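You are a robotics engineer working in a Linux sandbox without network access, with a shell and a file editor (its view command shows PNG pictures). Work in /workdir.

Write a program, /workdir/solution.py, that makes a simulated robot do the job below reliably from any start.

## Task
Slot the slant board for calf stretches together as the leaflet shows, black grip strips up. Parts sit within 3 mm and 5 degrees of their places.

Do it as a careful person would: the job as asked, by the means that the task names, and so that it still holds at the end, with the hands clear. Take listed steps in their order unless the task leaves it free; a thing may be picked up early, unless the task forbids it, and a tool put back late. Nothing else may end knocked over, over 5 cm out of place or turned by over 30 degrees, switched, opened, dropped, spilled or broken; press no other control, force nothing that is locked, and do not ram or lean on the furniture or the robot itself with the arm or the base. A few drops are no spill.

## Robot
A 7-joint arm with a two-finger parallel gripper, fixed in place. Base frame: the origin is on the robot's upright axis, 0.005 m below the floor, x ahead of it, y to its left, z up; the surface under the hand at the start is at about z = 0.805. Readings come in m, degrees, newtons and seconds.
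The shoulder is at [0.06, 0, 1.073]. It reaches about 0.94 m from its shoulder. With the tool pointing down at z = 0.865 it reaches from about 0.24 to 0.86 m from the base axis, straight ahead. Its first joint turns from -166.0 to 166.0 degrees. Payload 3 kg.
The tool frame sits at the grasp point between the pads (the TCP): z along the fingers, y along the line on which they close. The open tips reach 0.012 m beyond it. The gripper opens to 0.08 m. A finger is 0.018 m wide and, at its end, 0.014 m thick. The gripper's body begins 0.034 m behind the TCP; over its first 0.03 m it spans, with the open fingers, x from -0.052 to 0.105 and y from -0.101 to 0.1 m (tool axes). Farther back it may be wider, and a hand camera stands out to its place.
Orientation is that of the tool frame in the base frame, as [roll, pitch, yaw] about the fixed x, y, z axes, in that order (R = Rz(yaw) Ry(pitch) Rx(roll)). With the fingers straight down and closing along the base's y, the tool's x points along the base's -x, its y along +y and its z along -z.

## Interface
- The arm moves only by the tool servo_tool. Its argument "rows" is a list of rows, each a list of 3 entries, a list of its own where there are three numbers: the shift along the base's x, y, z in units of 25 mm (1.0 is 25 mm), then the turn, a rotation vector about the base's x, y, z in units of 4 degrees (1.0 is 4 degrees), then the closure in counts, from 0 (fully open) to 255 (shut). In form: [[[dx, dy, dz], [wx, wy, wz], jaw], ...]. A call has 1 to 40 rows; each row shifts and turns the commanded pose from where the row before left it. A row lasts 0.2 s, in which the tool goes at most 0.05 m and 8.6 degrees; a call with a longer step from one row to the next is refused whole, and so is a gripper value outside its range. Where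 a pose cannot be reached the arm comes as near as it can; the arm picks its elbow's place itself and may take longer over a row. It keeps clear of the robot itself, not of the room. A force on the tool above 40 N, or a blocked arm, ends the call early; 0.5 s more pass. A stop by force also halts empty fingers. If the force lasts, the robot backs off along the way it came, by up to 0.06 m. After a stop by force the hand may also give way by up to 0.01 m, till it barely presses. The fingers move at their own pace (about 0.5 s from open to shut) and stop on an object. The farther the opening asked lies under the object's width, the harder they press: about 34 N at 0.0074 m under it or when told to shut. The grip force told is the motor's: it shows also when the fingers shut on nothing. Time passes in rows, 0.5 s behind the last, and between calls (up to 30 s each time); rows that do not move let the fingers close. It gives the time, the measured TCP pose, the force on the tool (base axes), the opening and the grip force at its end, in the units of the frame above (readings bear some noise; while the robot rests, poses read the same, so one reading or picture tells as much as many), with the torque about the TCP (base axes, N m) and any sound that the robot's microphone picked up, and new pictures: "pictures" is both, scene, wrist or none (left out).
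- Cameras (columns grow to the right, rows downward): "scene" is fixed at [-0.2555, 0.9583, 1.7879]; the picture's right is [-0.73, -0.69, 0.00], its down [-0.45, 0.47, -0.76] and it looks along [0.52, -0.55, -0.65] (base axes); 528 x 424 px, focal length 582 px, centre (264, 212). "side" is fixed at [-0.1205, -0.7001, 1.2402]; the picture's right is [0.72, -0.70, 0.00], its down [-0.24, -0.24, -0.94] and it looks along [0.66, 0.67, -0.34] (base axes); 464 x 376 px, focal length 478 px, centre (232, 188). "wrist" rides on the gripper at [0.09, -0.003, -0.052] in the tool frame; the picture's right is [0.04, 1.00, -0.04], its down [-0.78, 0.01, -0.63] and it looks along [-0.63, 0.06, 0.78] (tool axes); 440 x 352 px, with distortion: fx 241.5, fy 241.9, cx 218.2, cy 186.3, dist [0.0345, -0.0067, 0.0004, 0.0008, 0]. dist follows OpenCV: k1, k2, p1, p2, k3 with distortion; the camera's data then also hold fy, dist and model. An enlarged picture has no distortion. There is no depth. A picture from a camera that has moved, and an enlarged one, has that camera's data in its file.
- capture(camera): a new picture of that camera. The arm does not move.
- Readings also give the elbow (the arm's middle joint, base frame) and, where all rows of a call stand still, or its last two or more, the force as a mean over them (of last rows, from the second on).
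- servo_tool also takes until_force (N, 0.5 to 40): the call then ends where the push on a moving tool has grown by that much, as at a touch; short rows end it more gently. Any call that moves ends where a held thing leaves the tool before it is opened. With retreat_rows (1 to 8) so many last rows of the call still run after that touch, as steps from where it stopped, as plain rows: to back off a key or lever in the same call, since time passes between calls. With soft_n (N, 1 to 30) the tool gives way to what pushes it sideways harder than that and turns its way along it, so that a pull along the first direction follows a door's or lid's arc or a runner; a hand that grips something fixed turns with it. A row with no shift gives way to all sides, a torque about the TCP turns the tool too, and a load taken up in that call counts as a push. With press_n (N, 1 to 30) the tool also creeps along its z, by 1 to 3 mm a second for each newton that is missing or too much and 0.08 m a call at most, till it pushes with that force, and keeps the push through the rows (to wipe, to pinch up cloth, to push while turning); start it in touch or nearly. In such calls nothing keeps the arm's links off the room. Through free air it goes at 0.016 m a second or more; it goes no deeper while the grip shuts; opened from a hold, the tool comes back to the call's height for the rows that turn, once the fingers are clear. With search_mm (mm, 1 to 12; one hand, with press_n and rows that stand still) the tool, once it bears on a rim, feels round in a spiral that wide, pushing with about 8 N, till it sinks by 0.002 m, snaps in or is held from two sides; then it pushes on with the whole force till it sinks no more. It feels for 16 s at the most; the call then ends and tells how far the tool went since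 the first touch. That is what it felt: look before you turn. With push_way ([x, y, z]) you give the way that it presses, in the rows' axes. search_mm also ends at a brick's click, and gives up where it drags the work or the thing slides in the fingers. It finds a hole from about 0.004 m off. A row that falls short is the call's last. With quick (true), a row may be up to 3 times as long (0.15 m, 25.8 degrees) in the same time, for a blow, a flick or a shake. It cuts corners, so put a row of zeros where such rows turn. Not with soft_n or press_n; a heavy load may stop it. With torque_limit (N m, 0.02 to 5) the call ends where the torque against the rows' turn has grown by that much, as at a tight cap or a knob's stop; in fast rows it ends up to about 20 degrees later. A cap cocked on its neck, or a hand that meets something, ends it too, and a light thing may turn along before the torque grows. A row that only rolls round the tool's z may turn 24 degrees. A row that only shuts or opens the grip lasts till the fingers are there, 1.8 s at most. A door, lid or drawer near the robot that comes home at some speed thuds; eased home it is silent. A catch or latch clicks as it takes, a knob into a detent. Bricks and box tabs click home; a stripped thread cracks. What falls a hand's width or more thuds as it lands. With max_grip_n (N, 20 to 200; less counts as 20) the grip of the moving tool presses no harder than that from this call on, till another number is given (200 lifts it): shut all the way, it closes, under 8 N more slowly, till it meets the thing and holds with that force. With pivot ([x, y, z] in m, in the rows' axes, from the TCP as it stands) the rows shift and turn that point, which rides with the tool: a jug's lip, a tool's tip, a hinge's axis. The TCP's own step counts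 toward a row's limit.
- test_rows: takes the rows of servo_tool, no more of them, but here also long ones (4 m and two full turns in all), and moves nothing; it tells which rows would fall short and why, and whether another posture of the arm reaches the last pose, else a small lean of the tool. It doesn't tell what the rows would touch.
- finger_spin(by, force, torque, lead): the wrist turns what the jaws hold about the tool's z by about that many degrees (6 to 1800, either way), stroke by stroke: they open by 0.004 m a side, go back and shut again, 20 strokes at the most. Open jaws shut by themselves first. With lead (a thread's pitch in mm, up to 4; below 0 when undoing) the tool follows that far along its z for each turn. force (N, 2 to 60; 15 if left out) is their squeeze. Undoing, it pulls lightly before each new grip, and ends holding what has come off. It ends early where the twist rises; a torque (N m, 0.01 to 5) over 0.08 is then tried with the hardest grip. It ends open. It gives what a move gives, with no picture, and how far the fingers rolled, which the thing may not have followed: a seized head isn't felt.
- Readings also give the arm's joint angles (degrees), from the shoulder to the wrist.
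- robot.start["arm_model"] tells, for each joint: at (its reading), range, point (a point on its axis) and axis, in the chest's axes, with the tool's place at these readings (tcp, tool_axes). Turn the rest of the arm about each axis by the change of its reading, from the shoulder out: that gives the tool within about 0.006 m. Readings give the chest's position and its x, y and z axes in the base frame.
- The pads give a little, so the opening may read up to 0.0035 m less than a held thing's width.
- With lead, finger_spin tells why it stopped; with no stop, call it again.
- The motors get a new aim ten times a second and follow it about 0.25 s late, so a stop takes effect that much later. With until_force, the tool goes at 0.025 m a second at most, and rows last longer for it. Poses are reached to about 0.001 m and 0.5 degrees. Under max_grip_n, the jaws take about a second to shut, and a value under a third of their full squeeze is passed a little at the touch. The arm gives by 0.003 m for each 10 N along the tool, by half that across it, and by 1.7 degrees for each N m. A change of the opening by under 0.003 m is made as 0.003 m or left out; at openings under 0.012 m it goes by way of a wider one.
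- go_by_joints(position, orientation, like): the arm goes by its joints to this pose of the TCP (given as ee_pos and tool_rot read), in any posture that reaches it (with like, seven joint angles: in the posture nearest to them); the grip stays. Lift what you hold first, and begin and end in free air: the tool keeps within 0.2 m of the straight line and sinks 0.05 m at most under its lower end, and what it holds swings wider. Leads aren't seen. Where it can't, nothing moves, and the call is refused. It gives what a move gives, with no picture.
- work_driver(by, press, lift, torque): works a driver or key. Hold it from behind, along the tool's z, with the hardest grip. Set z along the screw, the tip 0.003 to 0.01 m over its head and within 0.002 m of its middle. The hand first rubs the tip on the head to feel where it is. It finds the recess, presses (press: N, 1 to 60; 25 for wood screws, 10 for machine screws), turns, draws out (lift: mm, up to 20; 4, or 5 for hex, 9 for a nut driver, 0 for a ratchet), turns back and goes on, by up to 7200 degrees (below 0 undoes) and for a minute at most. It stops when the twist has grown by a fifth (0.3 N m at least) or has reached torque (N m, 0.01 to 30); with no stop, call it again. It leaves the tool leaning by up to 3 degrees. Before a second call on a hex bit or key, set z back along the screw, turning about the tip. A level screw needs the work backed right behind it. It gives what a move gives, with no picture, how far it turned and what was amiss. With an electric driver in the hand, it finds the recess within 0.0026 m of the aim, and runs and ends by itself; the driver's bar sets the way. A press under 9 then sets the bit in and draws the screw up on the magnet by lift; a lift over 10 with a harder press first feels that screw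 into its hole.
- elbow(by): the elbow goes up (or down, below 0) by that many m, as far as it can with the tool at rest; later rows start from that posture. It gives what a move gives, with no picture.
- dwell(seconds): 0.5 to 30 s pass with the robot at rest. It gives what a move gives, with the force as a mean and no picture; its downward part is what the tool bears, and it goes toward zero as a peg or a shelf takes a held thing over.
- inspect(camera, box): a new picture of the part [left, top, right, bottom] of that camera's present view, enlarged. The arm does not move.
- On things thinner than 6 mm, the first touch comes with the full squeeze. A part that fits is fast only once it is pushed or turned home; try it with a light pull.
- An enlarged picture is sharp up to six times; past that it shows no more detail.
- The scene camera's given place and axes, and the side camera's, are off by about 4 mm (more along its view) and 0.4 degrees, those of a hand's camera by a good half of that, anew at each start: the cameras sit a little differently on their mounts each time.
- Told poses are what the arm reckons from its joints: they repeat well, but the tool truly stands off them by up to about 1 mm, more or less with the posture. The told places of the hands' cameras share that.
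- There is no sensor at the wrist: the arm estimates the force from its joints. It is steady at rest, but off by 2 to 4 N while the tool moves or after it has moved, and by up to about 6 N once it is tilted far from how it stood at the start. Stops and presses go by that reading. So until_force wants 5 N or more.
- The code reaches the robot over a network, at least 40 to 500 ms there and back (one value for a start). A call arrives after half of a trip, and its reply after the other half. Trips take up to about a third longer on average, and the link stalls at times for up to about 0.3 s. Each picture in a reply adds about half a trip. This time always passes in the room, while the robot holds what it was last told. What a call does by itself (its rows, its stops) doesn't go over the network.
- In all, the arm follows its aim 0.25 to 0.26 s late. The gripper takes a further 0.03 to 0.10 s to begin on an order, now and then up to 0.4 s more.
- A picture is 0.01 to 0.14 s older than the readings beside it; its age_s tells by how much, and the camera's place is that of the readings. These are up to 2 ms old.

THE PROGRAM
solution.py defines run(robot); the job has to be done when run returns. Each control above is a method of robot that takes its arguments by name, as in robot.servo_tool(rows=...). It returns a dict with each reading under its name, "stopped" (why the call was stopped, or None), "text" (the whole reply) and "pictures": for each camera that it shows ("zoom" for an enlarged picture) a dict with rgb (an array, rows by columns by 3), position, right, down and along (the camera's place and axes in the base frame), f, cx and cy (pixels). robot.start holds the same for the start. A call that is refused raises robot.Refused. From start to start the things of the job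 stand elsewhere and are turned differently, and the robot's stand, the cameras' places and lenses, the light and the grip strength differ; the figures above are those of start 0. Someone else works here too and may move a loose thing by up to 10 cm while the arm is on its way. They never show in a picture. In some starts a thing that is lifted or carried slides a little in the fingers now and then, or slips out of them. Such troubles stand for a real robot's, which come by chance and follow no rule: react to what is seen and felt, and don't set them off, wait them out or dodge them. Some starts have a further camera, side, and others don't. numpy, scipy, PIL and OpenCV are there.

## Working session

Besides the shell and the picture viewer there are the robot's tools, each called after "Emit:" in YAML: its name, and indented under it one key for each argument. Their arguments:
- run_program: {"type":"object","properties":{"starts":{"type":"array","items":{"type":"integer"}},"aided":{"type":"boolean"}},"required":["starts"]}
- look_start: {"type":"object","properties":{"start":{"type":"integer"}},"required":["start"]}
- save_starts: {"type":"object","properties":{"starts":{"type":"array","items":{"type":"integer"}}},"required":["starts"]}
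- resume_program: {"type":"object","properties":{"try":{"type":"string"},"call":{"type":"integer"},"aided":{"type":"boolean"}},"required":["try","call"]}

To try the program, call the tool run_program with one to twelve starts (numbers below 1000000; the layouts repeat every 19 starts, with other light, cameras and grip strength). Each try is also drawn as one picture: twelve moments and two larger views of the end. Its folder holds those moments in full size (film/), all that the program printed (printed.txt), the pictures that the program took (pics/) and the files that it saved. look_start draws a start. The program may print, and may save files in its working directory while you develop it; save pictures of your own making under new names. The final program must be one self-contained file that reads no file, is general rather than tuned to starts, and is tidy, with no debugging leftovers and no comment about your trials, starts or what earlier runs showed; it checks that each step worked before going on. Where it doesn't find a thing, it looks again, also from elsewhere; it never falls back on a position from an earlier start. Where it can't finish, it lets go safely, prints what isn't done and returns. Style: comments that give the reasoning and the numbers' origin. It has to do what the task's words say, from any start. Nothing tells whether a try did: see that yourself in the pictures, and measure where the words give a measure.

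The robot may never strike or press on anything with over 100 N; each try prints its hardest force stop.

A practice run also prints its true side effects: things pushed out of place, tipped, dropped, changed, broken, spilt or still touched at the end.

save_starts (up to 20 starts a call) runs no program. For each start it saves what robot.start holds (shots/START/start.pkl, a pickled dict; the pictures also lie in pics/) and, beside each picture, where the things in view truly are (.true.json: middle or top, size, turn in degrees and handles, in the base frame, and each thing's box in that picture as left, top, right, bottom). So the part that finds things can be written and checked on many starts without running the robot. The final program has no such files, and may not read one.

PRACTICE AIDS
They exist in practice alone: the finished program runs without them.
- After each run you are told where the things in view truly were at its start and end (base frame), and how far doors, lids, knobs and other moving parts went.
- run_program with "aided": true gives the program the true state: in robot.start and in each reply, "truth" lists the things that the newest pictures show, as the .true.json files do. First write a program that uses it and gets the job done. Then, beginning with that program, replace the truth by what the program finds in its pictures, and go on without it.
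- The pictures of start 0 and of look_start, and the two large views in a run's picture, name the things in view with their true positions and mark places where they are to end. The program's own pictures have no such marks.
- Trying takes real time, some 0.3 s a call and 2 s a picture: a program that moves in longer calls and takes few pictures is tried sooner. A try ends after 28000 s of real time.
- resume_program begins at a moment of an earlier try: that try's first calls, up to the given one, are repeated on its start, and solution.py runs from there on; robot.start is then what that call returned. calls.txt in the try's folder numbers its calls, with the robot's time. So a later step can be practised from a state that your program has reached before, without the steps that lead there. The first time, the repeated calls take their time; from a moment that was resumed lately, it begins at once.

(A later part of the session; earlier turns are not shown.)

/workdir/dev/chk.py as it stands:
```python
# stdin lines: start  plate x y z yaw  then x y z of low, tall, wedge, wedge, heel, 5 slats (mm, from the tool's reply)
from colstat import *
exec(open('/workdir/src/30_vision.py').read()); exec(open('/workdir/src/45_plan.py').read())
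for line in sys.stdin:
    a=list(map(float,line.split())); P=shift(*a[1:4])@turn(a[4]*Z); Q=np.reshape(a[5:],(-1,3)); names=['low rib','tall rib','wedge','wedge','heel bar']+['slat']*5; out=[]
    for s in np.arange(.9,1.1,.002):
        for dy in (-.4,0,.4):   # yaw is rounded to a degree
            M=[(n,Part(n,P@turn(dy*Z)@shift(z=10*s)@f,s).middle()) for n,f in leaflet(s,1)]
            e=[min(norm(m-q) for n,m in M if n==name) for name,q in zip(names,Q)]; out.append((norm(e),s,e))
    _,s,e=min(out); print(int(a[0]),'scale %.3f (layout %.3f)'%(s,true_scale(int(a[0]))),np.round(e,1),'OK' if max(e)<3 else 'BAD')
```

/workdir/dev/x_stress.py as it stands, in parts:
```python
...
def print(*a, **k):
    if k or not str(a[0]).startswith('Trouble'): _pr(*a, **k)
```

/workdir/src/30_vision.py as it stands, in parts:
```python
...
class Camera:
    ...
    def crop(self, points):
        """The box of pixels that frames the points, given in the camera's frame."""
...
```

Emit:
run_program:
  starts: [140,141,142,143,144,145,146,147,148,149]

```text
start 140: the program ran to its end; ended at 1166 s after 639 calls; force stops 0; side effects: none; picture: runs/051_start140/film.png
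truly, at the start (base frame, m): base plate middle [0.443, 0.067, 0.801], turned -91.0 degrees; low cross rib middle [0.485, -0.123, 0.826], turned 87.0 degrees; tall cross rib middle [0.48, -0.209, 0.847], turned 83.0 degrees; wedge side middle [0.664, 0.052, 0.862], turned 97.0 degrees; wedge side middle [0.729, 0.06, 0.862], turned 97.0 degrees; heel bar middle [0.457, -0.254, 0.815], turned 75.0 degrees; tread slat middle [0.486, 0.552, 0.804], turned 59.0 degrees; tread slat middle [0.458, 0.437, 0.807], turned 82.0 degrees; tread slat middle [0.468, 0.358, 0.807], turned 93.0 degrees; tread slat middle [0.497, 0.29, 0.807], turned 99.0 degrees; tread slat middle [0.515, -0.478, 0.799], turned 84.0 degrees; add key middle [0.665, -0.256, 0.851], slid to -0.0 (shut 0.0, open 0.002); rib board middle [0.476, -0.241, 0.802], turned -97.0 degrees; wedge board middle [0.697, 0.056, 0.803], turned -83.0 degrees; start key middle [0.659, -0.296, 0.851], slid to -0.0 (shut 0.0, open 0.002); hold timer middle [0.653, -0.295, 0.821], turned -99.0 degrees
truly, at the end (base frame, m): base plate middle [0.444, 0.068, 0.801], turned -90.0 degrees; low cross rib middle [0.445, 0.115, 0.827], turned 90.0 degrees; tall cross rib middle [0.444, -0.012, 0.845], turned 90.0 degrees; wedge side middle [0.393, 0.068, 0.873], turned -91.0 degrees; wedge side middle [0.496, 0.067, 0.873], turned -91.0 degrees; heel bar middle [0.446, 0.181, 0.862], turned 90.0 degrees; tread slat middle [0.444, 0.011, 0.915], turned -90.0 degrees; tread slat middle [0.445, 0.055, 0.899], turned 90.0 degrees; tread slat middle [0.445, 0.099, 0.883], turned 90.0 degrees; tread slat middle [0.445, 0.143, 0.867], turned 90.0 degrees; tread slat middle [0.444, -0.032, 0.931], turned 90.0 degrees; tread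 board middle [0.484, 0.379, 0.796], turned -86.0 degrees; wedge board middle [0.695, 0.053, 0.803], turned -84.0 degrees; middle bench drawer middle [0.575, 0.061, 0.66], slid to 0.0 (shut 0.0, open 0.36); yoga block middle [0.742, 0.472, 0.83], turned 17.0 degrees
truly, parts that move: add key slides from 0 (shut) to 2 (open) mm: -0 at the start, -0 to -0 on the way, -0 at the end; start key slides from 0 (shut) to 2 (open) mm: -0 at the start, -0 to -0 on the way, -0 at the end; middle bench drawer slides from 0 (shut) to 360 (open) mm: 0 at the start, 0 to 0 on the way, 0 at the end; clear key slides from 0 (shut) to 2 (open) mm: -0 at the start, -0 to -0 on the way, -0 at the end; mat spray trigger turns from 0 (shut) to 20 (open) degrees: -0 at the start, -0 to -0 on the way, -0 at the end; left bench drawer slides from 0 (shut) to 360 (open) mm: 51.5 at the start, 51.5 to 51.5 on the way, 51.5 at the end
Trouble: the part has slipped out of the fingers.
Trouble: the part has slipped out of the fingers.
Trouble: the part has slipped out of the fingers.
Trouble: the part has slipped out of the fingers.
The slant board is put together.

start 141: the program ran to its end; ended at 971 s after 559 calls; force stops 0; side effects: none; picture: runs/051_start141/film.png
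truly, at the start (base frame, m): base plate middle [0.357, 0.324, 0.805], turned -52.0 degrees; low cross rib middle [0.478, 0.151, 0.834], turned 135.0 degrees; tall cross rib middle [0.523, 0.106, 0.853], turned 136.0 degrees; wedge side middle [0.477, 0.434, 0.869], turned 130.0 degrees; wedge side middle [0.53, 0.477, 0.869], turned 130.0 degrees; heel bar middle [0.56, 0.052, 0.82], turned 116.0 degrees; tread slat middle [0.013, 0.73, 0.804], turned -65.0 degrees; tread slat middle [0.104, 0.556, 0.811], turned -46.0 degrees; tread slat middle [0.141, 0.508, 0.811], turned 126.0 degrees; tread slat middle [0.179, 0.463, 0.811], turned 130.0 degrees; tread slat middle [0.595, -0.037, 0.811], turned 134.0 degrees; wedge board middle [0.504, 0.455, 0.807], turned -50.0 degrees; add key middle [0.673, 0.2, 0.854], slid to -0.0 (shut 0.0, open 0.002); start key middle [0.703, 0.173, 0.854], slid to -0.0 (shut 0.0, open 0.002); rib board middle [0.548, 0.082, 0.806], turned -45.0 degrees; slant board leaflet middle [0.633, 0.622, 0.928], turned -54.0 degrees
truly, at the end (base frame, m): base plate middle [0.292, 0.315, 0.805], turned -49.0 degrees; low cross rib middle [0.26, 0.352, 0.832], turned 131.0 degrees; tall cross rib middle [0.346, 0.252, 0.851], turned 130.0 degrees; wedge side middle [0.251, 0.28, 0.881], turned -49.0 degrees; wedge side middle [0.333, 0.35, 0.881], turned -49.0 degrees; heel bar middle [0.214, 0.405, 0.869], turned 130.0 degrees; tread slat middle [0.361, 0.236, 0.941], turned -49.0 degrees; tread slat middle [0.301, 0.305, 0.908], turned -50.0 degrees; tread slat middle [0.24, 0.374, 0.874], turned 130.0 degrees; tread slat middle [0.27, 0.34, 0.891], turned 130.0 degrees; tread slat middle [0.331, 0.27, 0.925], turned 130.0 degrees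; tread board middle [0.128, 0.55, 0.8], turned -49.0 degrees; wedge board middle [0.504, 0.456, 0.807], turned -50.0 degrees; middle bench drawer middle [0.417, 0.4, 0.664], slid to 0.0 (shut 0.0, open 0.36); yoga block middle [0.274, 0.797, 0.834], turned 12.0 degrees
truly, parts that move: add key slides from 0 (shut) to 2 (open) mm: -0 at the start, -0 to -0 on the way, -0 at the end; start key slides from 0 (shut) to 2 (open) mm: -0 at the start, -0 to -0 on the way, -0 at the end; mat spray trigger turns from 0 (shut) to 20 (open) degrees: -0 at the start, -0 to -0 on the way, -0 at the end; clear key slides from 0 (shut) to 2 (open) mm: -0 at the start, -0 to -0 on the way, -0 at the end; middle bench drawer slides from 0 (shut) to 360 (open) mm: 0 at the start, 0 to 0 on the way, 0 at the end; left bench drawer slides from 0 (shut) to 360 (open) mm: 0 at the start, 0 to 0 on the way, 0 at the end
Trouble: the build is not as it was left.
The slant board is put together.

start 142: the program ran to its end; ended at 1069 s after 556 calls; force stops 0; side effects: none; picture: runs/051_start142/film.png
truly, at the start (base frame, m): base plate middle [0.527, 0.077, 0.814], turned -79.0 degrees; low cross rib middle [0.53, -0.133, 0.842], turned 86.0 degrees; tall cross rib middle [0.526, -0.196, 0.861], turned 86.0 degrees; wedge side middle [0.684, 0.096, 0.877], turned 93.0 degrees; wedge side middle [0.752, 0.099, 0.877], turned 93.0 degrees; heel bar middle [0.507, -0.248, 0.828], turned 70.0 degrees; tread slat middle [0.456, 0.598, 0.818], turned -159.0 degrees; tread slat middle [0.532, 0.459, 0.82], turned 76.0 degrees; tread slat middle [0.505, 0.389, 0.82], turned -102.0 degrees; tread slat middle [0.512, 0.335, 0.82], turned 80.0 degrees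; tread slat middle [0.522, -0.376, 0.818], turned -158.0 degrees; tread board middle [0.519, 0.427, 0.808], turned -91.0 degrees
truly, at the end (base frame, m): base plate middle [0.526, 0.07, 0.814], turned -79.0 degrees; low cross rib middle [0.517, 0.118, 0.84], turned 101.0 degrees; tall cross rib middle [0.541, -0.012, 0.859], turned 101.0 degrees; wedge side middle [0.473, 0.06, 0.889], turned -80.0 degrees; wedge side middle [0.579, 0.08, 0.889], turned -80.0 degrees; heel bar middle [0.505, 0.186, 0.877], turned 101.0 degrees; tread slat middle [0.545, -0.033, 0.949], turned 101.0 degrees; tread slat middle [0.529, 0.057, 0.916], turned 101.0 degrees; tread slat middle [0.52, 0.102, 0.899], turned -79.0 degrees; tread slat middle [0.512, 0.147, 0.882], turned 101.0 degrees; tread slat middle [0.537, 0.012, 0.932], turned -79.0 degrees; tread board middle [0.519, 0.427, 0.808], turned -91.0 degrees; wedge board middle [0.718, 0.097, 0.816], turned -87.0 degrees; middle bench drawer middle [0.61, 0.09, 0.672], slid to 0.0 (shut 0.0, open 0.36); slant board leaflet middle [0.918, 0.08, 0.937], turned -84.0 degrees
truly, parts that move: mat spray trigger turns from 0 (shut) to 20 (open) degrees: -0 at the start, -0 to -0 on the way, -0 at the end; add key slides from 0 (shut) to 2 (open) mm: -0 at the start, -0 to -0 on the way, -0 at the end; start key slides from 0 (shut) to 2 (open) mm: -0 at the start, -0 to -0 on the way, -0 at the end; clear key slides from 0 (shut) to 2 (open) mm: -0 at the start, -0 to -0 on the way, -0 at the end; middle bench drawer slides from 0 (shut) to 360 (open) mm: 0 at the start, 0 to 0 on the way, 0 at the end; left bench drawer slides from 0 (shut) to 360 (open) mm: 0 at the start, 0 to 0 on the way, 0 at the end
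The slant board is put together.

start 143: the program ran to its end; ended at 1107 s after 524 calls; force stops 0; side effects: none; picture: runs/051_start143/film.png
truly, at the start (base frame, m): base plate middle [0.457, 0.355, 0.814], turned -41.0 degrees; low cross rib middle [0.603, 0.206, 0.842], turned 131.0 degrees; tall cross rib middle [0.645, 0.159, 0.861], turned 131.0 degrees; wedge side middle [0.547, 0.471, 0.877], turned 131.0 degrees; wedge side middle [0.599, 0.516, 0.877], turned 131.0 degrees; heel bar middle [0.647, 0.075, 0.828], turned 146.0 degrees; tread slat middle [0.065, 0.658, 0.818], turned 52.0 degrees; tread slat middle [0.189, 0.633, 0.82], turned -35.0 degrees; tread slat middle [0.222, 0.559, 0.82], turned 145.0 degrees; tread slat middle [0.278, 0.534, 0.82], turned 137.0 degrees; tread slat middle [0.823, 0.066, 0.818], turned -123.0 degrees; tread board middle [0.219, 0.599, 0.808], turned -48.0 degrees
truly, at the end (base frame, m): base plate middle [0.457, 0.354, 0.814], turned -41.0 degrees; low cross rib middle [0.421, 0.386, 0.84], turned 139.0 degrees; tall cross rib middle [0.52, 0.299, 0.859], turned 139.0 degrees; wedge side middle [0.423, 0.314, 0.889], turned -41.0 degrees; wedge side middle [0.493, 0.395, 0.889], turned -41.0 degrees; heel bar middle [0.369, 0.432, 0.877], turned 139.0 degrees; tread slat middle [0.537, 0.285, 0.949], turned -41.0 degrees; tread slat middle [0.468, 0.346, 0.916], turned -41.0 degrees; tread slat middle [0.433, 0.376, 0.899], turned 139.0 degrees; tread slat middle [0.399, 0.406, 0.882], turned 139.0 degrees; tread slat middle [0.502, 0.316, 0.933], turned -41.0 degrees; wedge board middle [0.573, 0.494, 0.816], turned -49.0 degrees; tread board middle [0.219, 0.599,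 0.808], turned -48.0 degrees; middle bench drawer middle [0.502, 0.43, 0.672], slid to 0.0 (shut 0.0, open 0.36); slant board leaflet middle [0.733, 0.624, 0.937], turned -49.0 degrees; yoga block middle [0.35, 0.853, 0.842], turned 85.0 degrees
truly, parts that move: add key slides from 0 (shut) to 2 (open) mm: -0 at the start, -0 to -0 on the way, -0 at the end; mat spray trigger turns from 0 (shut) to 20 (open) degrees: -0 at the start, -0 to -0 on the way, -0 at the end; middle bench drawer slides from 0 (shut) to 360 (open) mm: 0 at the start, 0 to 0 on the way, 0 at the end; start key slides from 0 (shut) to 2 (open) mm: -0 at the start, -0 to -0 on the way, -0 at the end; clear key slides from 0 (shut) to 2 (open) mm: -0 at the start, -0 to -0 on the way, -0 at the end; left bench drawer slides from 0 (shut) to 360 (open) mm: 0 at the start, 0 to 0 on the way, 0 at the end
Trouble: the part has slipped out of the fingers.
The slant board is put together.

start 144: the program ran to its end; ended at 740 s after 469 calls; force stops 0; side effects: none; picture: runs/051_start144/film.png
truly, at the start (base frame, m): base plate middle [0.381, 0.291, 0.809], turned 127.0 degrees; low cross rib middle [0.52, 0.14, 0.837], turned 137.0 degrees; tall cross rib middle [0.567, 0.096, 0.857], turned 137.0 degrees; wedge side middle [0.525, 0.383, 0.873], turned 133.0 degrees; wedge side middle [0.575, 0.431, 0.873], turned 133.0 degrees; heel bar middle [0.639, 0.05, 0.823], turned -38.0 degrees; tread slat middle [0.072, 0.599, 0.815], turned 102.0 degrees; tread slat middle [0.164, 0.559, 0.815], turned 137.0 degrees; tread slat middle [0.195, 0.511, 0.815], turned 136.0 degrees; tread slat middle [0.247, 0.477, 0.815], turned 128.0 degrees; tread slat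 middle [0.762, -0.092, 0.807], turned -41.0 degrees; rib board middle [0.592, 0.073, 0.81], turned -43.0 degrees; add key middle [0.754, 0.153, 0.857], slid to -0.0 (shut 0.0, open 0.002); wedge board middle [0.55, 0.407, 0.811], turned -47.0 degrees; start key middle [0.78, 0.123, 0.857], slid to -0.0 (shut 0.0, open 0.002); hold timer middle [0.776, 0.119, 0.828], turned -49.0 degrees
truly, at the end (base frame, m): base plate middle [0.381, 0.291, 0.809], turned 127.0 degrees; low cross rib middle [0.411, 0.252, 0.835], turned 128.0 degrees; tall cross rib middle [0.33, 0.358, 0.855], turned 128.0 degrees; wedge side middle [0.338, 0.258, 0.885], turned 128.0 degrees; wedge side middle [0.425, 0.325, 0.885], turned 128.0 degrees; heel bar middle [0.455, 0.197, 0.873], turned -52.0 degrees; tread slat middle [0.345, 0.339, 0.929], turned -52.0 degrees; tread slat middle [0.373, 0.302, 0.912], turned 128.0 degrees; tread slat middle [0.402, 0.265, 0.895], turned 128.0 degrees; tread slat middle [0.43, 0.228, 0.878], turned 128.0 degrees; tread slat middle [0.317, 0.376, 0.946], turned -52.0 degrees; wedge board middle [0.55, 0.407, 0.811], turned -47.0 degrees; rib board middle [0.592, 0.073, 0.81], turned -43.0 degrees; middle bench drawer middle [0.458, 0.366, 0.667], slid to 0.0 (shut 0.0, open 0.36); add key middle [0.754, 0.153, 0.857], slid to -0.0 (shut 0.0, open 0.002); slant board leaflet middle [0.689, 0.559, 0.931], turned -48.0 degrees
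truly, parts that move: add key slides from 0 (shut) to 2 (open) mm: -0 at the start, -0 to -0 on the way, -0 at the end; start key slides from 0 (shut) to 2 (open) mm: -0 at the start, -0 to -0 on the way, -0 at the end; clear key slides from 0 (shut) to 2 (open) mm: -0 at the start, -0 to -0 on the way, -0 at the end; middle bench drawer slides from 0 (shut) to 360 (open) mm: 0 at the start, 0 to 0 on the way, 0 at the end; mat spray trigger turns from 0 (shut) to 20 (open) degrees: -0 at the start, -0 to -0 on the way, -0 at the end; left bench drawer slides from 0 (shut) to 360 (open) mm: 59.9 at the start, 59.9 to 59.9 on the way, 59.9 at the end
Trouble: the slat is not where it was seen.
The slant board is put together.

start 145: the program ran to its end; ended at 843 s after 480 calls; force stops 0; side effects: none; picture: runs/051_start145/film.png
truly, at the start (base frame, m): base plate middle [0.317, 0.48, 0.81], turned -53.0 degrees; low cross rib middle [0.463, 0.318, 0.841], turned 131.0 degrees; tall cross rib middle [0.508, 0.266, 0.861], turned 131.0 degrees; wedge side middle [0.429, 0.608, 0.878], turned 137.0 degrees; wedge side middle [0.479, 0.662, 0.878], turned 137.0 degrees; heel bar middle [0.561, 0.198, 0.826], turned 146.0 degrees; tread slat middle [0.046, 0.766, 0.816], turned 129.0 degrees; tread slat middle [0.074, 0.705, 0.816], turned 134.0 degrees; tread slat middle [0.118, 0.658, 0.816], turned 128.0 degrees; tread slat middle [0.173, 0.612, 0.816], turned 125.0 degrees; tread slat middle [0.674, 0.178, 0.816], turned 59.0 degrees; tread board middle [0.111, 0.692, 0.804], turned -53.0 degrees
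truly, at the end (base frame, m): base plate middle [0.317, 0.48, 0.81], turned -53.0 degrees; low cross rib middle [0.285, 0.522, 0.838], turned 127.0 degrees; tall cross rib middle [0.37, 0.408, 0.859], turned 127.0 degrees; wedge side middle [0.27, 0.445, 0.891], turned -53.0 degrees; wedge side middle [0.363, 0.515, 0.891], turned -53.0 degrees; heel bar middle [0.24, 0.582, 0.879], turned 127.0 degrees; tread slat middle [0.325, 0.469, 0.92], turned 127.0 degrees; tread slat middle [0.295, 0.508, 0.902], turned 127.0 degrees; tread slat middle [0.266, 0.548, 0.884], turned 127.0 degrees; tread slat middle [0.385, 0.39, 0.956], turned -53.0 degrees; tread slat middle [0.355, 0.429, 0.938], turned 127.0 degrees; tread board middle [0.111, 0.692, 0.804], turned -53.0 degrees; wedge board middle [0.454, 0.635, 0.812], turned -43.0 degrees; yoga block middle [0.26, 0.937, 0.837], turned 52.0 degrees; middle bench drawer middle [0.395, 0.536, 0.668], slid to 0.0 (shut 0.0, open 0.36); slant board leaflet middle [0.62, 0.741, 0.932], turned -49.0 degrees
truly, parts that move: start key slides from 0 (shut) to 2 (open) mm: -0 at the start, -0 to -0 on the way, -0 at the end; add key slides from 0 (shut) to 2 (open) mm: -0 at the start, -0 to -0 on the way, -0 at the end; clear key slides from 0 (shut) to 2 (open) mm: -0 at the start, -0 to -0 on the way, -0 at the end; mat spray trigger turns from 0 (shut) to 20 (open) degrees: -0 at the start, -0 to -0 on the way, -0 at the end; middle bench drawer slides from 0 (shut) to 360 (open) mm: 0 at the start, 0 to 0 on the way, 0 at the end; right bench drawer slides from 0 (shut) to 360 (open) mm: 0 at the start, 0 to 0 on the way, 0 at the end; left bench drawer slides from 0 (shut) to 360 (open) mm: 42.7 at the start, 42.7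 to 42.7 on the way, 42.7 at the end
The slant board is put together.

start 146: the program ran to its end; ended at 1010 s after 544 calls; force stops 0; side effects: none; picture: runs/051_start146/film.png
truly, at the start (base frame, m): base plate middle [0.506, 0.336, 0.803], turned -45.0 degrees; low cross rib middle [0.641, 0.154, 0.833], turned 131.0 degrees; tall cross rib middle [0.686, 0.102, 0.854], turned 131.0 degrees; wedge side middle [0.627, 0.472, 0.871], turned 126.0 degrees; wedge side middle [0.686, 0.516, 0.871], turned 126.0 degrees; heel bar middle [0.711, 0.036, 0.818], turned 128.0 degrees; tread slat middle [0.158, 0.73, 0.805], turned -149.0 degrees; tread slat middle [0.29, 0.645, 0.809], turned -37.0 degrees; tread slat middle [0.343, 0.583, 0.809], turned 141.0 degrees; tread slat middle [0.394, 0.517, 0.809], turned 128.0 degrees; tread slat middle [0.799, -0.072, 0.806], turned 177.0 degrees; rib board middle [0.711, 0.074, 0.804], turned -49.0 degrees
truly, at the end (base frame, m): base plate middle [0.506, 0.335, 0.803], turned -45.0 degrees; low cross rib middle [0.469, 0.372, 0.831], turned 135.0 degrees; tall cross rib middle [0.569, 0.271, 0.852], turned 135.0 degrees; wedge side middle [0.464, 0.294, 0.884], turned -45.0 degrees; wedge side middle [0.547, 0.376, 0.884], turned -45.0 degrees; heel bar middle [0.415, 0.426, 0.872], turned 135.0 degrees; tread slat middle [0.586, 0.254, 0.95], turned 135.0 degrees; tread slat middle [0.516, 0.325, 0.913], turned -45.0 degrees; tread slat middle [0.445, 0.395, 0.877], turned 135.0 degrees; tread slat middle [0.481, 0.36, 0.895], turned 135.0 degrees; tread slat middle [0.551, 0.289, 0.931], turned 135.0 degrees; tread board middle [0.321, 0.597, 0.796], turned -54.0 degrees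; wedge board middle [0.657, 0.494, 0.805], turned -54.0 degrees; middle bench drawer middle [0.579, 0.406, 0.66], slid to 0.0 (shut 0.0, open 0.36); slant board leaflet middle [0.78, 0.638, 0.925], turned -53.0 degrees; yoga block middle [0.446, 0.836, 0.83], turned 29.0 degrees
truly, parts that move: add key slides from 0 (shut) to 2 (open) mm: -0 at the start, -0 to -0 on the way, -0 at the end; middle bench drawer slides from 0 (shut) to 360 (open) mm: 0 at the start, 0 to 0 on the way, 0 at the end; start key slides from 0 (shut) to 2 (open) mm: -0 at the start, -0 to -0 on the way, -0 at the end; clear key slides from 0 (shut) to 2 (open) mm: -0 at the start, -0 to -0 on the way, -0 at the end; mat spray trigger turns from 0 (shut) to 20 (open) degrees: -0 at the start, -0 to -0 on the way, -0 at the end; left bench drawer slides from 0 (shut) to 360 (open) mm: 0 at the start, 0 to 0 on the way, 0 at the end
Trouble: the slat is not where it was seen.
The slant board is put together.

start 147: the program ran to its end; ended at 882 s after 517 calls; force stops 0; side effects: none; picture: runs/051_start147/film.png
truly, at the start (base frame, m): base plate middle [0.451, 0.465, 0.813], turned -48.0 degrees; low cross rib middle [0.627, 0.26, 0.843], turned 136.0 degrees; tall cross rib middle [0.676, 0.213, 0.863], turned 136.0 degrees; wedge side middle [0.587, 0.553, 0.88], turned 130.0 degrees; wedge side middle [0.643, 0.6, 0.88], turned 130.0 degrees; heel bar middle [0.705, 0.186, 0.829], turned 140.0 degrees; tread slat middle [0.084, 0.761, 0.817], turned -100.0 degrees; tread slat middle [0.186, 0.717, 0.819], turned 144.0 degrees; tread slat middle [0.226, 0.64, 0.819], turned 139.0 degrees; tread slat middle [0.34, 0.656, 0.819], turned 138.0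 degrees; tread slat middle [0.799, 0.062, 0.818], turned -157.0 degrees
truly, at the end (base frame, m): base plate middle [0.451, 0.464, 0.813], turned -48.0 degrees; low cross rib middle [0.416, 0.503, 0.841], turned 132.0 degrees; tall cross rib middle [0.51, 0.399, 0.861], turned 132.0 degrees; wedge side middle [0.408, 0.426, 0.893], turned -48.0 degrees; wedge side middle [0.493, 0.502, 0.893], turned -48.0 degrees; heel bar middle [0.366, 0.558, 0.881], turned 132.0 degrees; tread slat middle [0.46, 0.454, 0.922], turned 132.0 degrees; tread slat middle [0.427, 0.49, 0.904], turned 132.0 degrees; tread slat middle [0.395, 0.526, 0.886], turned 132.0 degrees; tread slat middle [0.525, 0.381, 0.957], turned 132.0 degrees; tread slat middle [0.493, 0.418, 0.939], turned 132.0 degrees; tread board middle [0.226, 0.675, 0.807], turned -49.0 degrees; wedge board middle [0.622, 0.584, 0.815], turned -53.0 degrees; middle bench drawer middle [0.541, 0.503, 0.671], slid to 0.0 (shut 0.0, open 0.36); yoga block middle [0.387, 0.956, 0.841], turned 39.0 degrees
truly, parts that move: middle bench drawer slides from 0 (shut) to 360 (open) mm: 0 at the start, 0 to 0 on the way, 0 at the end; add key slides from 0 (shut) to 2 (open) mm: -0 at the start, -0 to -0 on the way, -0 at the end; start key slides from 0 (shut) to 2 (open) mm: -0 at the start, -0 to -0 on the way, -0 at the end; clear key slides from 0 (shut) to 2 (open) mm: -0 at the start, -0 to -0 on the way, -0 at the end; mat spray trigger turns from 0 (shut) to 20 (open) degrees: -0 at the start, -0 to -0 on the way, -0 at the end; right bench drawer slides from 0 (shut) to 360 (open) mm: 0 at the start, 0 to 0 on the way, 0 at the end; left bench drawer slides from 0 (shut) to 360 (open) mm: 0 at the start, 0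 to 0 on the way, 0 at the end
The slant board is put together.

start 148: the program ran to its end; ended at 1974 s after 962 calls; force stops 2, the hardest at 40 N; side effects: none; picture: runs/051_start148/film.png
truly, at the start (base frame, m): base plate middle [0.559, 0.037, 0.81], turned -98.0 degrees; low cross rib middle [0.558, -0.151, 0.835], turned 83.0 degrees; tall cross rib middle [0.556, -0.234, 0.855], turned 82.0 degrees; wedge side middle [0.724, 0.082, 0.87], turned 98.0 degrees; wedge side middle [0.789, 0.091, 0.87], turned 98.0 degrees; heel bar middle [0.555, -0.301, 0.824], turned -98.0 degrees; tread slat middle [0.528, 0.516, 0.815], turned 141.0 degrees; tread slat middle [0.558, 0.402, 0.816], turned -73.0 degrees; tread slat middle [0.524, 0.342, 0.816], turned 102.0 degrees; tread slat middle [0.578, 0.287, 0.816], turned -86.0 degrees; tread slat middle [0.534, -0.476, 0.808], turned 30.0 degrees; rib board middle [0.551, -0.267, 0.811], turned -98.0 degrees
truly, at the end (base frame, m): base plate middle [0.559, 0.037, 0.81], turned -98.0 degrees; low cross rib middle [0.565, 0.083, 0.835], turned 82.0 degrees; tall cross rib middle [0.547, -0.041, 0.853], turned 82.0 degrees; wedge side middle [0.508, 0.044, 0.882], turned -98.0 degrees; wedge side middle [0.609, 0.03, 0.882], turned -98.0 degrees; heel bar middle [0.575, 0.149, 0.871], turned -98.0 degrees; tread slat middle [0.55, -0.019, 0.924], turned 82.0 degrees; tread slat middle [0.563, 0.068, 0.892], turned -98.0 degrees; tread slat middle [0.557, 0.025, 0.908], turned 82.0 degrees; tread slat middle [0.57, 0.112, 0.876], turned -98.0 degrees; tread slat middle [0.544, -0.062, 0.939], turned 82.0 degrees; wedge board middle [0.756, 0.087, 0.812], turned -82.0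 degrees; tread board middle [0.543, 0.376, 0.805], turned -82.0 degrees; middle bench drawer middle [0.647, 0.047, 0.669], slid to 0.0 (shut 0.0, open 0.36); slant board leaflet middle [0.951, 0.07, 0.933], turned -87.0 degrees; yoga block middle [0.836, 0.444, 0.839], turned -66.0 degrees
truly, parts that move: add key slides from 0 (shut) to 2 (open) mm: -0 at the start, -0 to -0 on the way, -0 at the end; middle bench drawer slides from 0 (shut) to 360 (open) mm: 0 at the start, 0 to 0 on the way, 0 at the end; start key slides from 0 (shut) to 2 (open) mm: -0 at the start, -0 to -0 on the way, -0 at the end; mat spray trigger turns from 0 (shut) to 20 (open) degrees: -0 at the start, -0 to -0 on the way, -0 at the end; clear key slides from 0 (shut) to 2 (open) mm: -0 at the start, -0 to -0 on the way, -0 at the end; right bench drawer slides from 0 (shut) to 360 (open) mm: 0 at the start, 0 to 0 on the way, 0 at the end; left bench drawer slides from 0 (shut) to 360 (open) mm: 0 at the start, 0 to 0 on the way, 0 at the end
Trouble: the part has slipped out of the fingers.
Trouble: the low rib is not where it was seen.
Trouble: the low rib is not where it was seen.
Trouble: the part has slipped out of the fingers.
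Trouble: the fingers met something at the low rib.
Trouble: the low rib is not where it was seen.
Trouble: the part has slipped out of the fingers.
Trouble: the low rib is not where it was seen.
Trouble: the low rib is not where it was seen.
Trouble: the fingers met something at the low rib.
Trouble: the low rib is not where it was seen.
Trouble: the fingers met something at the low rib.
Trouble: the low rib is not where it was seen.
Trouble: the part has slipped out of the fingers.
Trouble: the heel bar is not where it was seen.
The slant board is put together.

start 149: the program ran to its end; ended at 961 s after 557 calls; force stops 0; side effects: none; picture: runs/051_start149/film.png
truly, at the start (base frame, m): base plate middle [0.469, 0.068, 0.805], turned -89.0 degrees; low cross rib middle [0.461, -0.192, 0.833], turned 97.0 degrees; tall cross rib middle [0.468, -0.256, 0.853], turned 97.0 degrees; wedge side middle [0.639, 0.058, 0.869], turned 97.0 degrees; wedge side middle [0.708, 0.066, 0.869], turned 97.0 degrees; heel bar middle [0.481, -0.294, 0.819], turned 97.0 degrees; tread slat middle [0.346, 0.54, 0.809], turned 18.0 degrees; tread slat middle [0.413, 0.413, 0.811], turned 99.0 degrees; tread slat middle [0.433, 0.351, 0.811], turned 89.0 degrees; tread slat middle [0.422, 0.284, 0.811], turned 89.0 degrees; tread slat middle [0.475, -0.434, 0.809], turned -25.0 degrees; tread board middle [0.426, 0.378, 0.799], turned -88.0 degrees; yoga block middle [0.673, 0.533, 0.909], turned 79.0 degrees
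truly, at the end (base frame, m): base plate middle [0.471, 0.066, 0.805], turned -90.0 degrees; low cross rib middle [0.47, 0.116, 0.831], turned 91.0 degrees; tall cross rib middle [0.471, -0.018, 0.851], turned 91.0 degrees; wedge side middle [0.416, 0.066, 0.881], turned -90.0 degrees; wedge side middle [0.525, 0.067, 0.881], turned -89.0 degrees; heel bar middle [0.47, 0.186, 0.869], turned 91.0 degrees; tread slat middle [0.471, 0.053, 0.908], turned -89.0 degrees; tread slat middle [0.47, 0.1, 0.891], turned 91.0 degrees; tread slat middle [0.47, 0.146, 0.874], turned -89.0 degrees; tread slat middle [0.471, -0.04, 0.942], turned 91.0 degrees; tread slat middle [0.471, 0.007, 0.925], turned 91.0 degrees; tread board middle [0.426, 0.378, 0.799], turned -88.0 degrees; wedge board middle [0.674, 0.062, 0.807], turned -83.0 degrees; middle bench drawer middle [0.549, 0.073, 0.663], slid to 0.0 (shut 0.0, open 0.36); yoga block middle [0.673, 0.533, 0.909], turned 79.0 degrees; slant board leaflet middle [0.857, 0.093, 0.927], turned -87.0 degrees
truly, parts that move: add key slides from 0 (shut) to 2 (open) mm: -0 at the start, -0 to -0 on the way, -0 at the end; start key slides from 0 (shut) to 2 (open) mm: -0 at the start, -0 to -0 on the way, -0 at the end; mat spray trigger turns from 0 (shut) to 20 (open) degrees: -0 at the start, -0 to -0 on the way, -0 at the end; clear key slides from 0 (shut) to 2 (open) mm: -0 at the start, -0 to -0 on the way, -0 at the end; middle bench drawer slides from 0 (shut) to 360 (open) mm: 0 at the start, 0 to 0 on the way, 0 at the end; left bench drawer slides from 0 (shut) to 360 (open) mm: 33.5 at the start, 33.5 to 33.5 on the way, 33.5 at the end
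Trouble: the part has slipped out of the fingers.
The slant board is put together.
```

```bash
cd /workdir; cp solution.py dev/solution_051.py; cd dev; python3 chk.py <<'EOF'
140 444 68 801 -90 445 115 827 444 -12 845 393 68 873 496 67 873 446 181 862 444 11 915 445 55 899 445 99 883 445 143 867 444 -32 931
141 292 315 805 -49 260 352 832 346 252 851 251 280 881 333 350 881 214 405 869 361 236 941 301 305 908 240 374 874 270 340 891 331 270 925
142 526 70 814 -79 517 118 840 541 -12 859 473 60 889 579 80 889 505 186 877 545 -33 949 529 57 916 520 102 899 512 147 882 537 12 932
143 457 354 814 -41 421 386 840 520 299 859 423 314 889 493 395 889 369 432 877 537 285 949 468 346 916 433 376 899 399 406 882 502 316 933
144 381 291 809 127 411 252 835 330 358 855 338 258 885 425 325 885 455 197 873 345 339 929 373 302 912 402 265 895 430 228 878 317 376 946
145 317 480 810 -53 285 522 838 370 408 859 270 445 891 363 515 891 240 582 879 325 469 920 295 508 902 266 548 884 385 390 956 355 429 938
146 506 335 803 -45 469 372 831 569 271 852 464 294 884 547 376 884 415 426 872 586 254 950 516 325 913 445 395 877 481 360 895 551 289 931
147 451 464 813 -48 416 503 841 510 399 861 408 426 893 493 502 893 366 558 881 460 454 922 427 490 904 395 526 886 525 381 957 493 418 939
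148 559 37 810 -98 565 83 835 547 -41 853 508 44 882 609 30 882 575 149 871 550 -19 924 563 68 892 557 25 908 570 112 876 544 -62 939
149 471 66 805 -90 470 116 831 471 -18 851 416 66 881 525 67 881 470 186 869 471 53 908 470 100 891 470 146 874 471 -40 942 471 7 925
EOF
cd ..; ls runs/051_start148 runs/051_start148/film; python3 -c "
from PIL import Image; print(Image.open('/workdir/runs/051_start148/film.png').size)"; head -3 runs/051_start148/calls.txt | cut -c1-300; grep -n -i "limit\|40 N" runs/051_start148/calls.txt | cut -c1-400
```

```text
140 scale 0.938 (layout 0.934) [1.  0.7 0.8 0.9 1.2 0.4 1.1 0.8 0.5 1.3] OK
141 scale 0.984 (layout 0.978) [0.5 0.9 1.1 1.1 0.3 1.4 0.3 0.6 0.7 0.4] OK
142 scale 0.974 (layout 0.974) [0.3 0.7 0.8 0.8 0.9 0.4 0.6 0.4 0.7 0.6] OK
143 scale 0.976 (layout 0.976) [0.9 0.8 1.4 1.1 1.3 0.7 1.2 1.  1.4 1. ] OK
144 scale 0.988 (layout 0.989) [0.7 0.3 0.7 1.4 1.8 0.6 0.5 1.2 1.1 0.8] OK
145 scale 1.054 (layout 1.053) [0.5 1.  0.9 0.7 0.6 1.1 1.  0.6 0.9 0.7] OK
146 scale 1.058 (layout 1.058) [0.8 0.7 0.9 0.4 0.9 0.8 0.8 1.2 0.6 1. ] OK
147 scale 1.040 (layout 1.039) [0.4 0.8 0.9 0.9 1.2 1.  1.  0.3 1.1 1.2] OK
148 scale 0.934 (layout 0.932) [0.9 0.8 0.9 1.2 0.6 0.8 0.7 0.9 1.  0.9] OK
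149 scale 0.988 (layout 0.988) [1.1 0.6 1.  1.  0.8 0.8 1.5 1.1 0.9 1.2] OK
runs/051_start148:
calls.txt
film
film.png
pics
printed.txt
solution.py

runs/051_start148/film:
00_0s.png
01_62s.png
02_129s.png
03_204s.png
04_298s.png
05_474s.png
06_657s.png
07_952s.png
08_1120s.png
09_1385s.png
10_1622s.png
11_1974s.png
(1280, 1000)
1 2.4 s servo_tool
2 2.7 s inspect
3 5.5 s servo_tool
```

View /workdir/runs/051_start148/film.png

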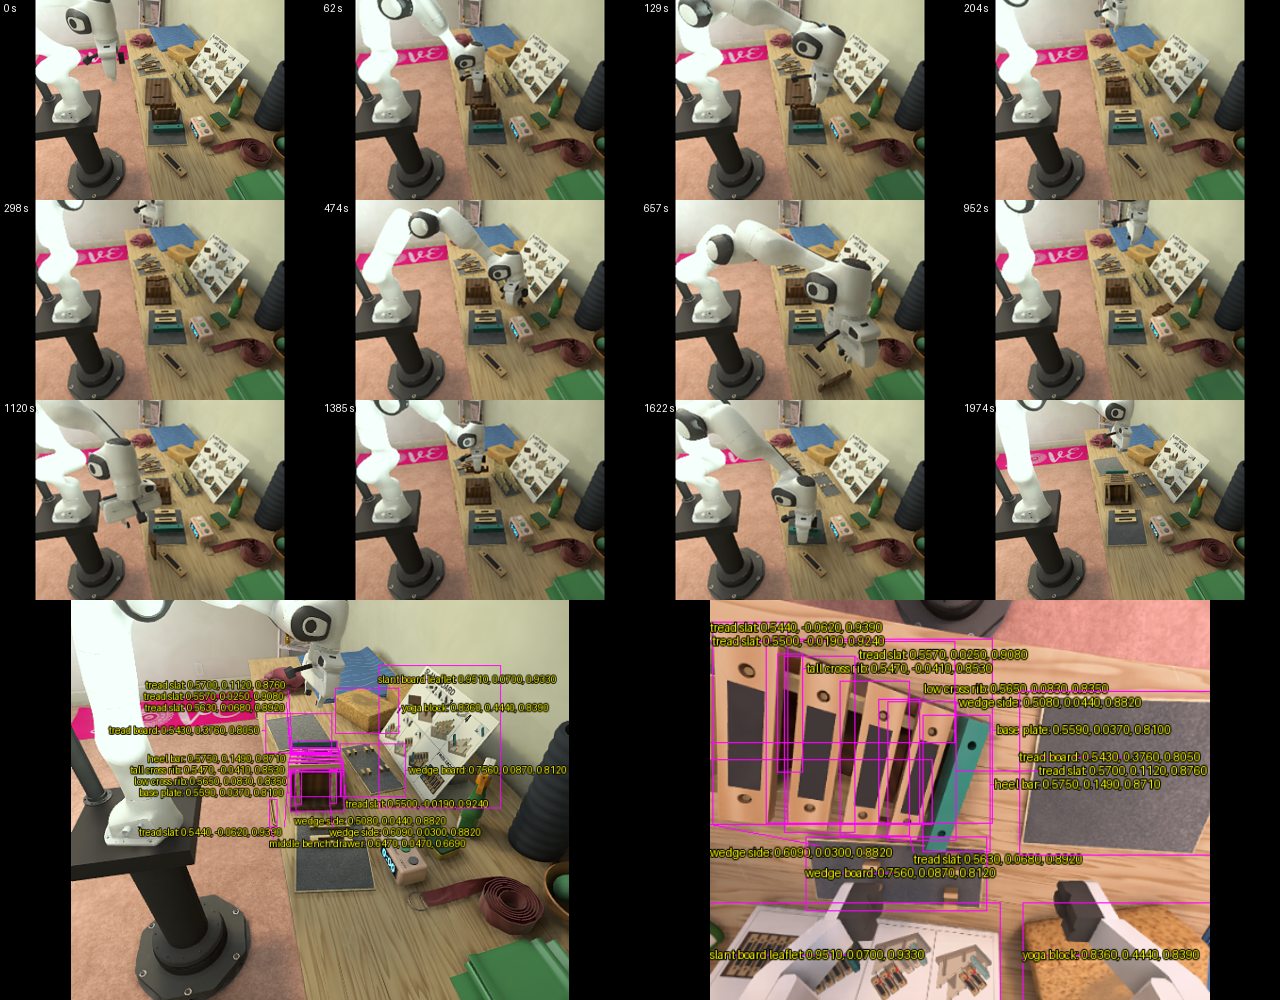

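```bash
cd /workdir; python3 - <<'EOF'
from PIL import Image, ImageDraw
import glob
m=Image.new('RGB',(1600,960))
for k,s in enumerate(range(140,150)):
    f=sorted(glob.glob(f'runs/051_start{s}/pics/*zoom*.png'),key=lambda p:int(p.split('/')[-1].split('_')[0]))[-3]
    i=Image.open(f).convert('RGB').resize((400,320),Image.LANCZOS); ImageDraw.Draw(i).text((4,4),str(s),fill='yellow'); m.paste(i,(k%4*400,k//4*320))
m.save('pics/a.png')
fs=sorted(glob.glob('runs/051_start148/film/*.png')); m=Image.new('RGB',(1440,720))
for k,j in enumerate((0,3,5,7,8,11)):
    i=Image.open(fs[j]).convert('RGB'); w,h=i.size
    i=i.crop((int(w*.42),int(h*.38),int(w*.9),int(h*.83))).resize((480,360),Image.LANCZOS); ImageDraw.Draw(i).text((4,4),fs[j][-10:],fill='yellow'); m.paste(i,(k%3*480,k//3*360))
m.save('pics/b.png')
EOF
```

```text
(no output)
```

View /workdir/pics/a.png

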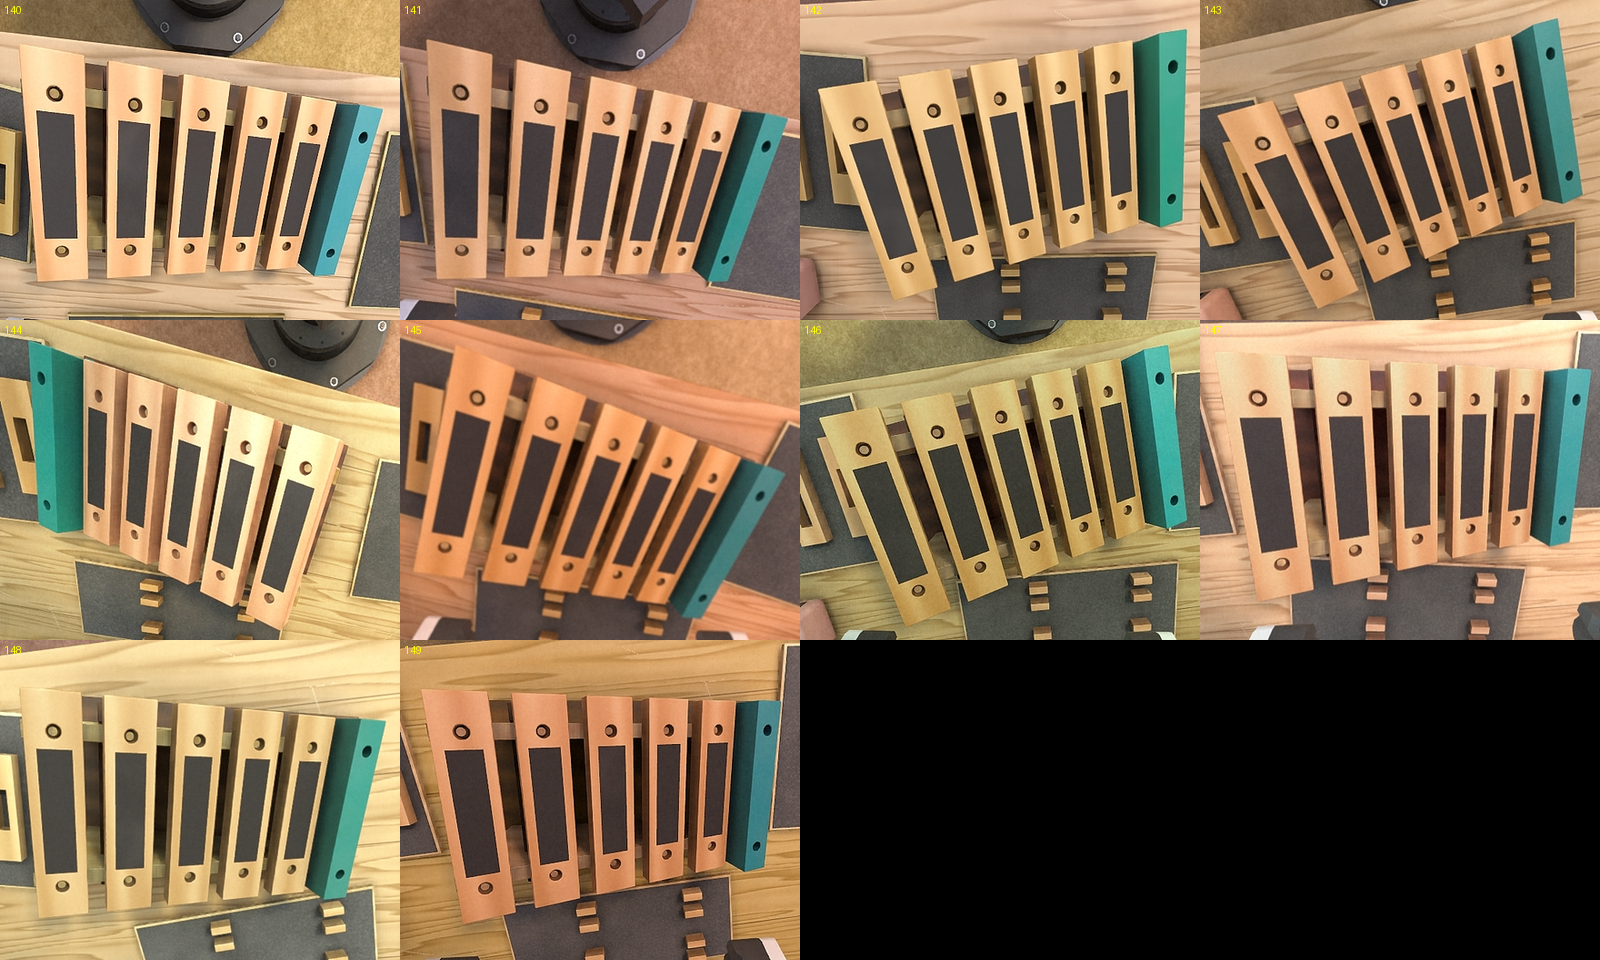

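View /workdir/pics/b.png

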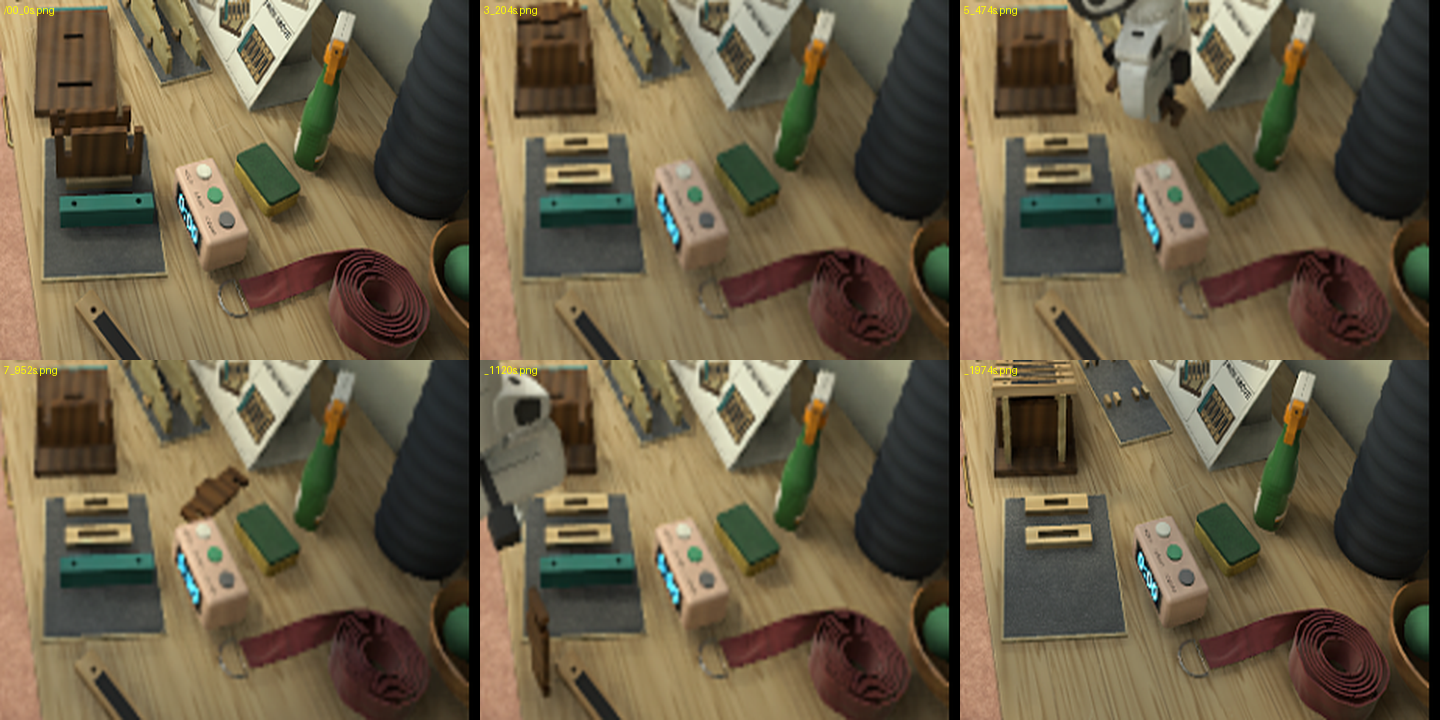

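```bash
cd /workdir && md5sum solution.py dev/solution_051.py && wc -l solution.py && python3 -m py_compile solution.py && echo compiled && grep -n -E "open\(|pickle|truth|dbg|imwrite|np\.load|\.save\(" solution.py | head; grep -n -E "^(import|from) " solution.py
```

```text
a0634a85f26d2e3a6c8ebed09e309f35  solution.py
a0634a85f26d2e3a6c8ebed09e309f35  dev/solution_051.py
2511 solution.py
compiled
10:import collections
11:import contextlib
12:import functools
13:import itertools
15:import cv2
16:import numpy as np
17:from scipy.optimize import least_squares
18:from scipy.spatial import ConvexHull
19:from scipy.spatial.transform import Rotation
```

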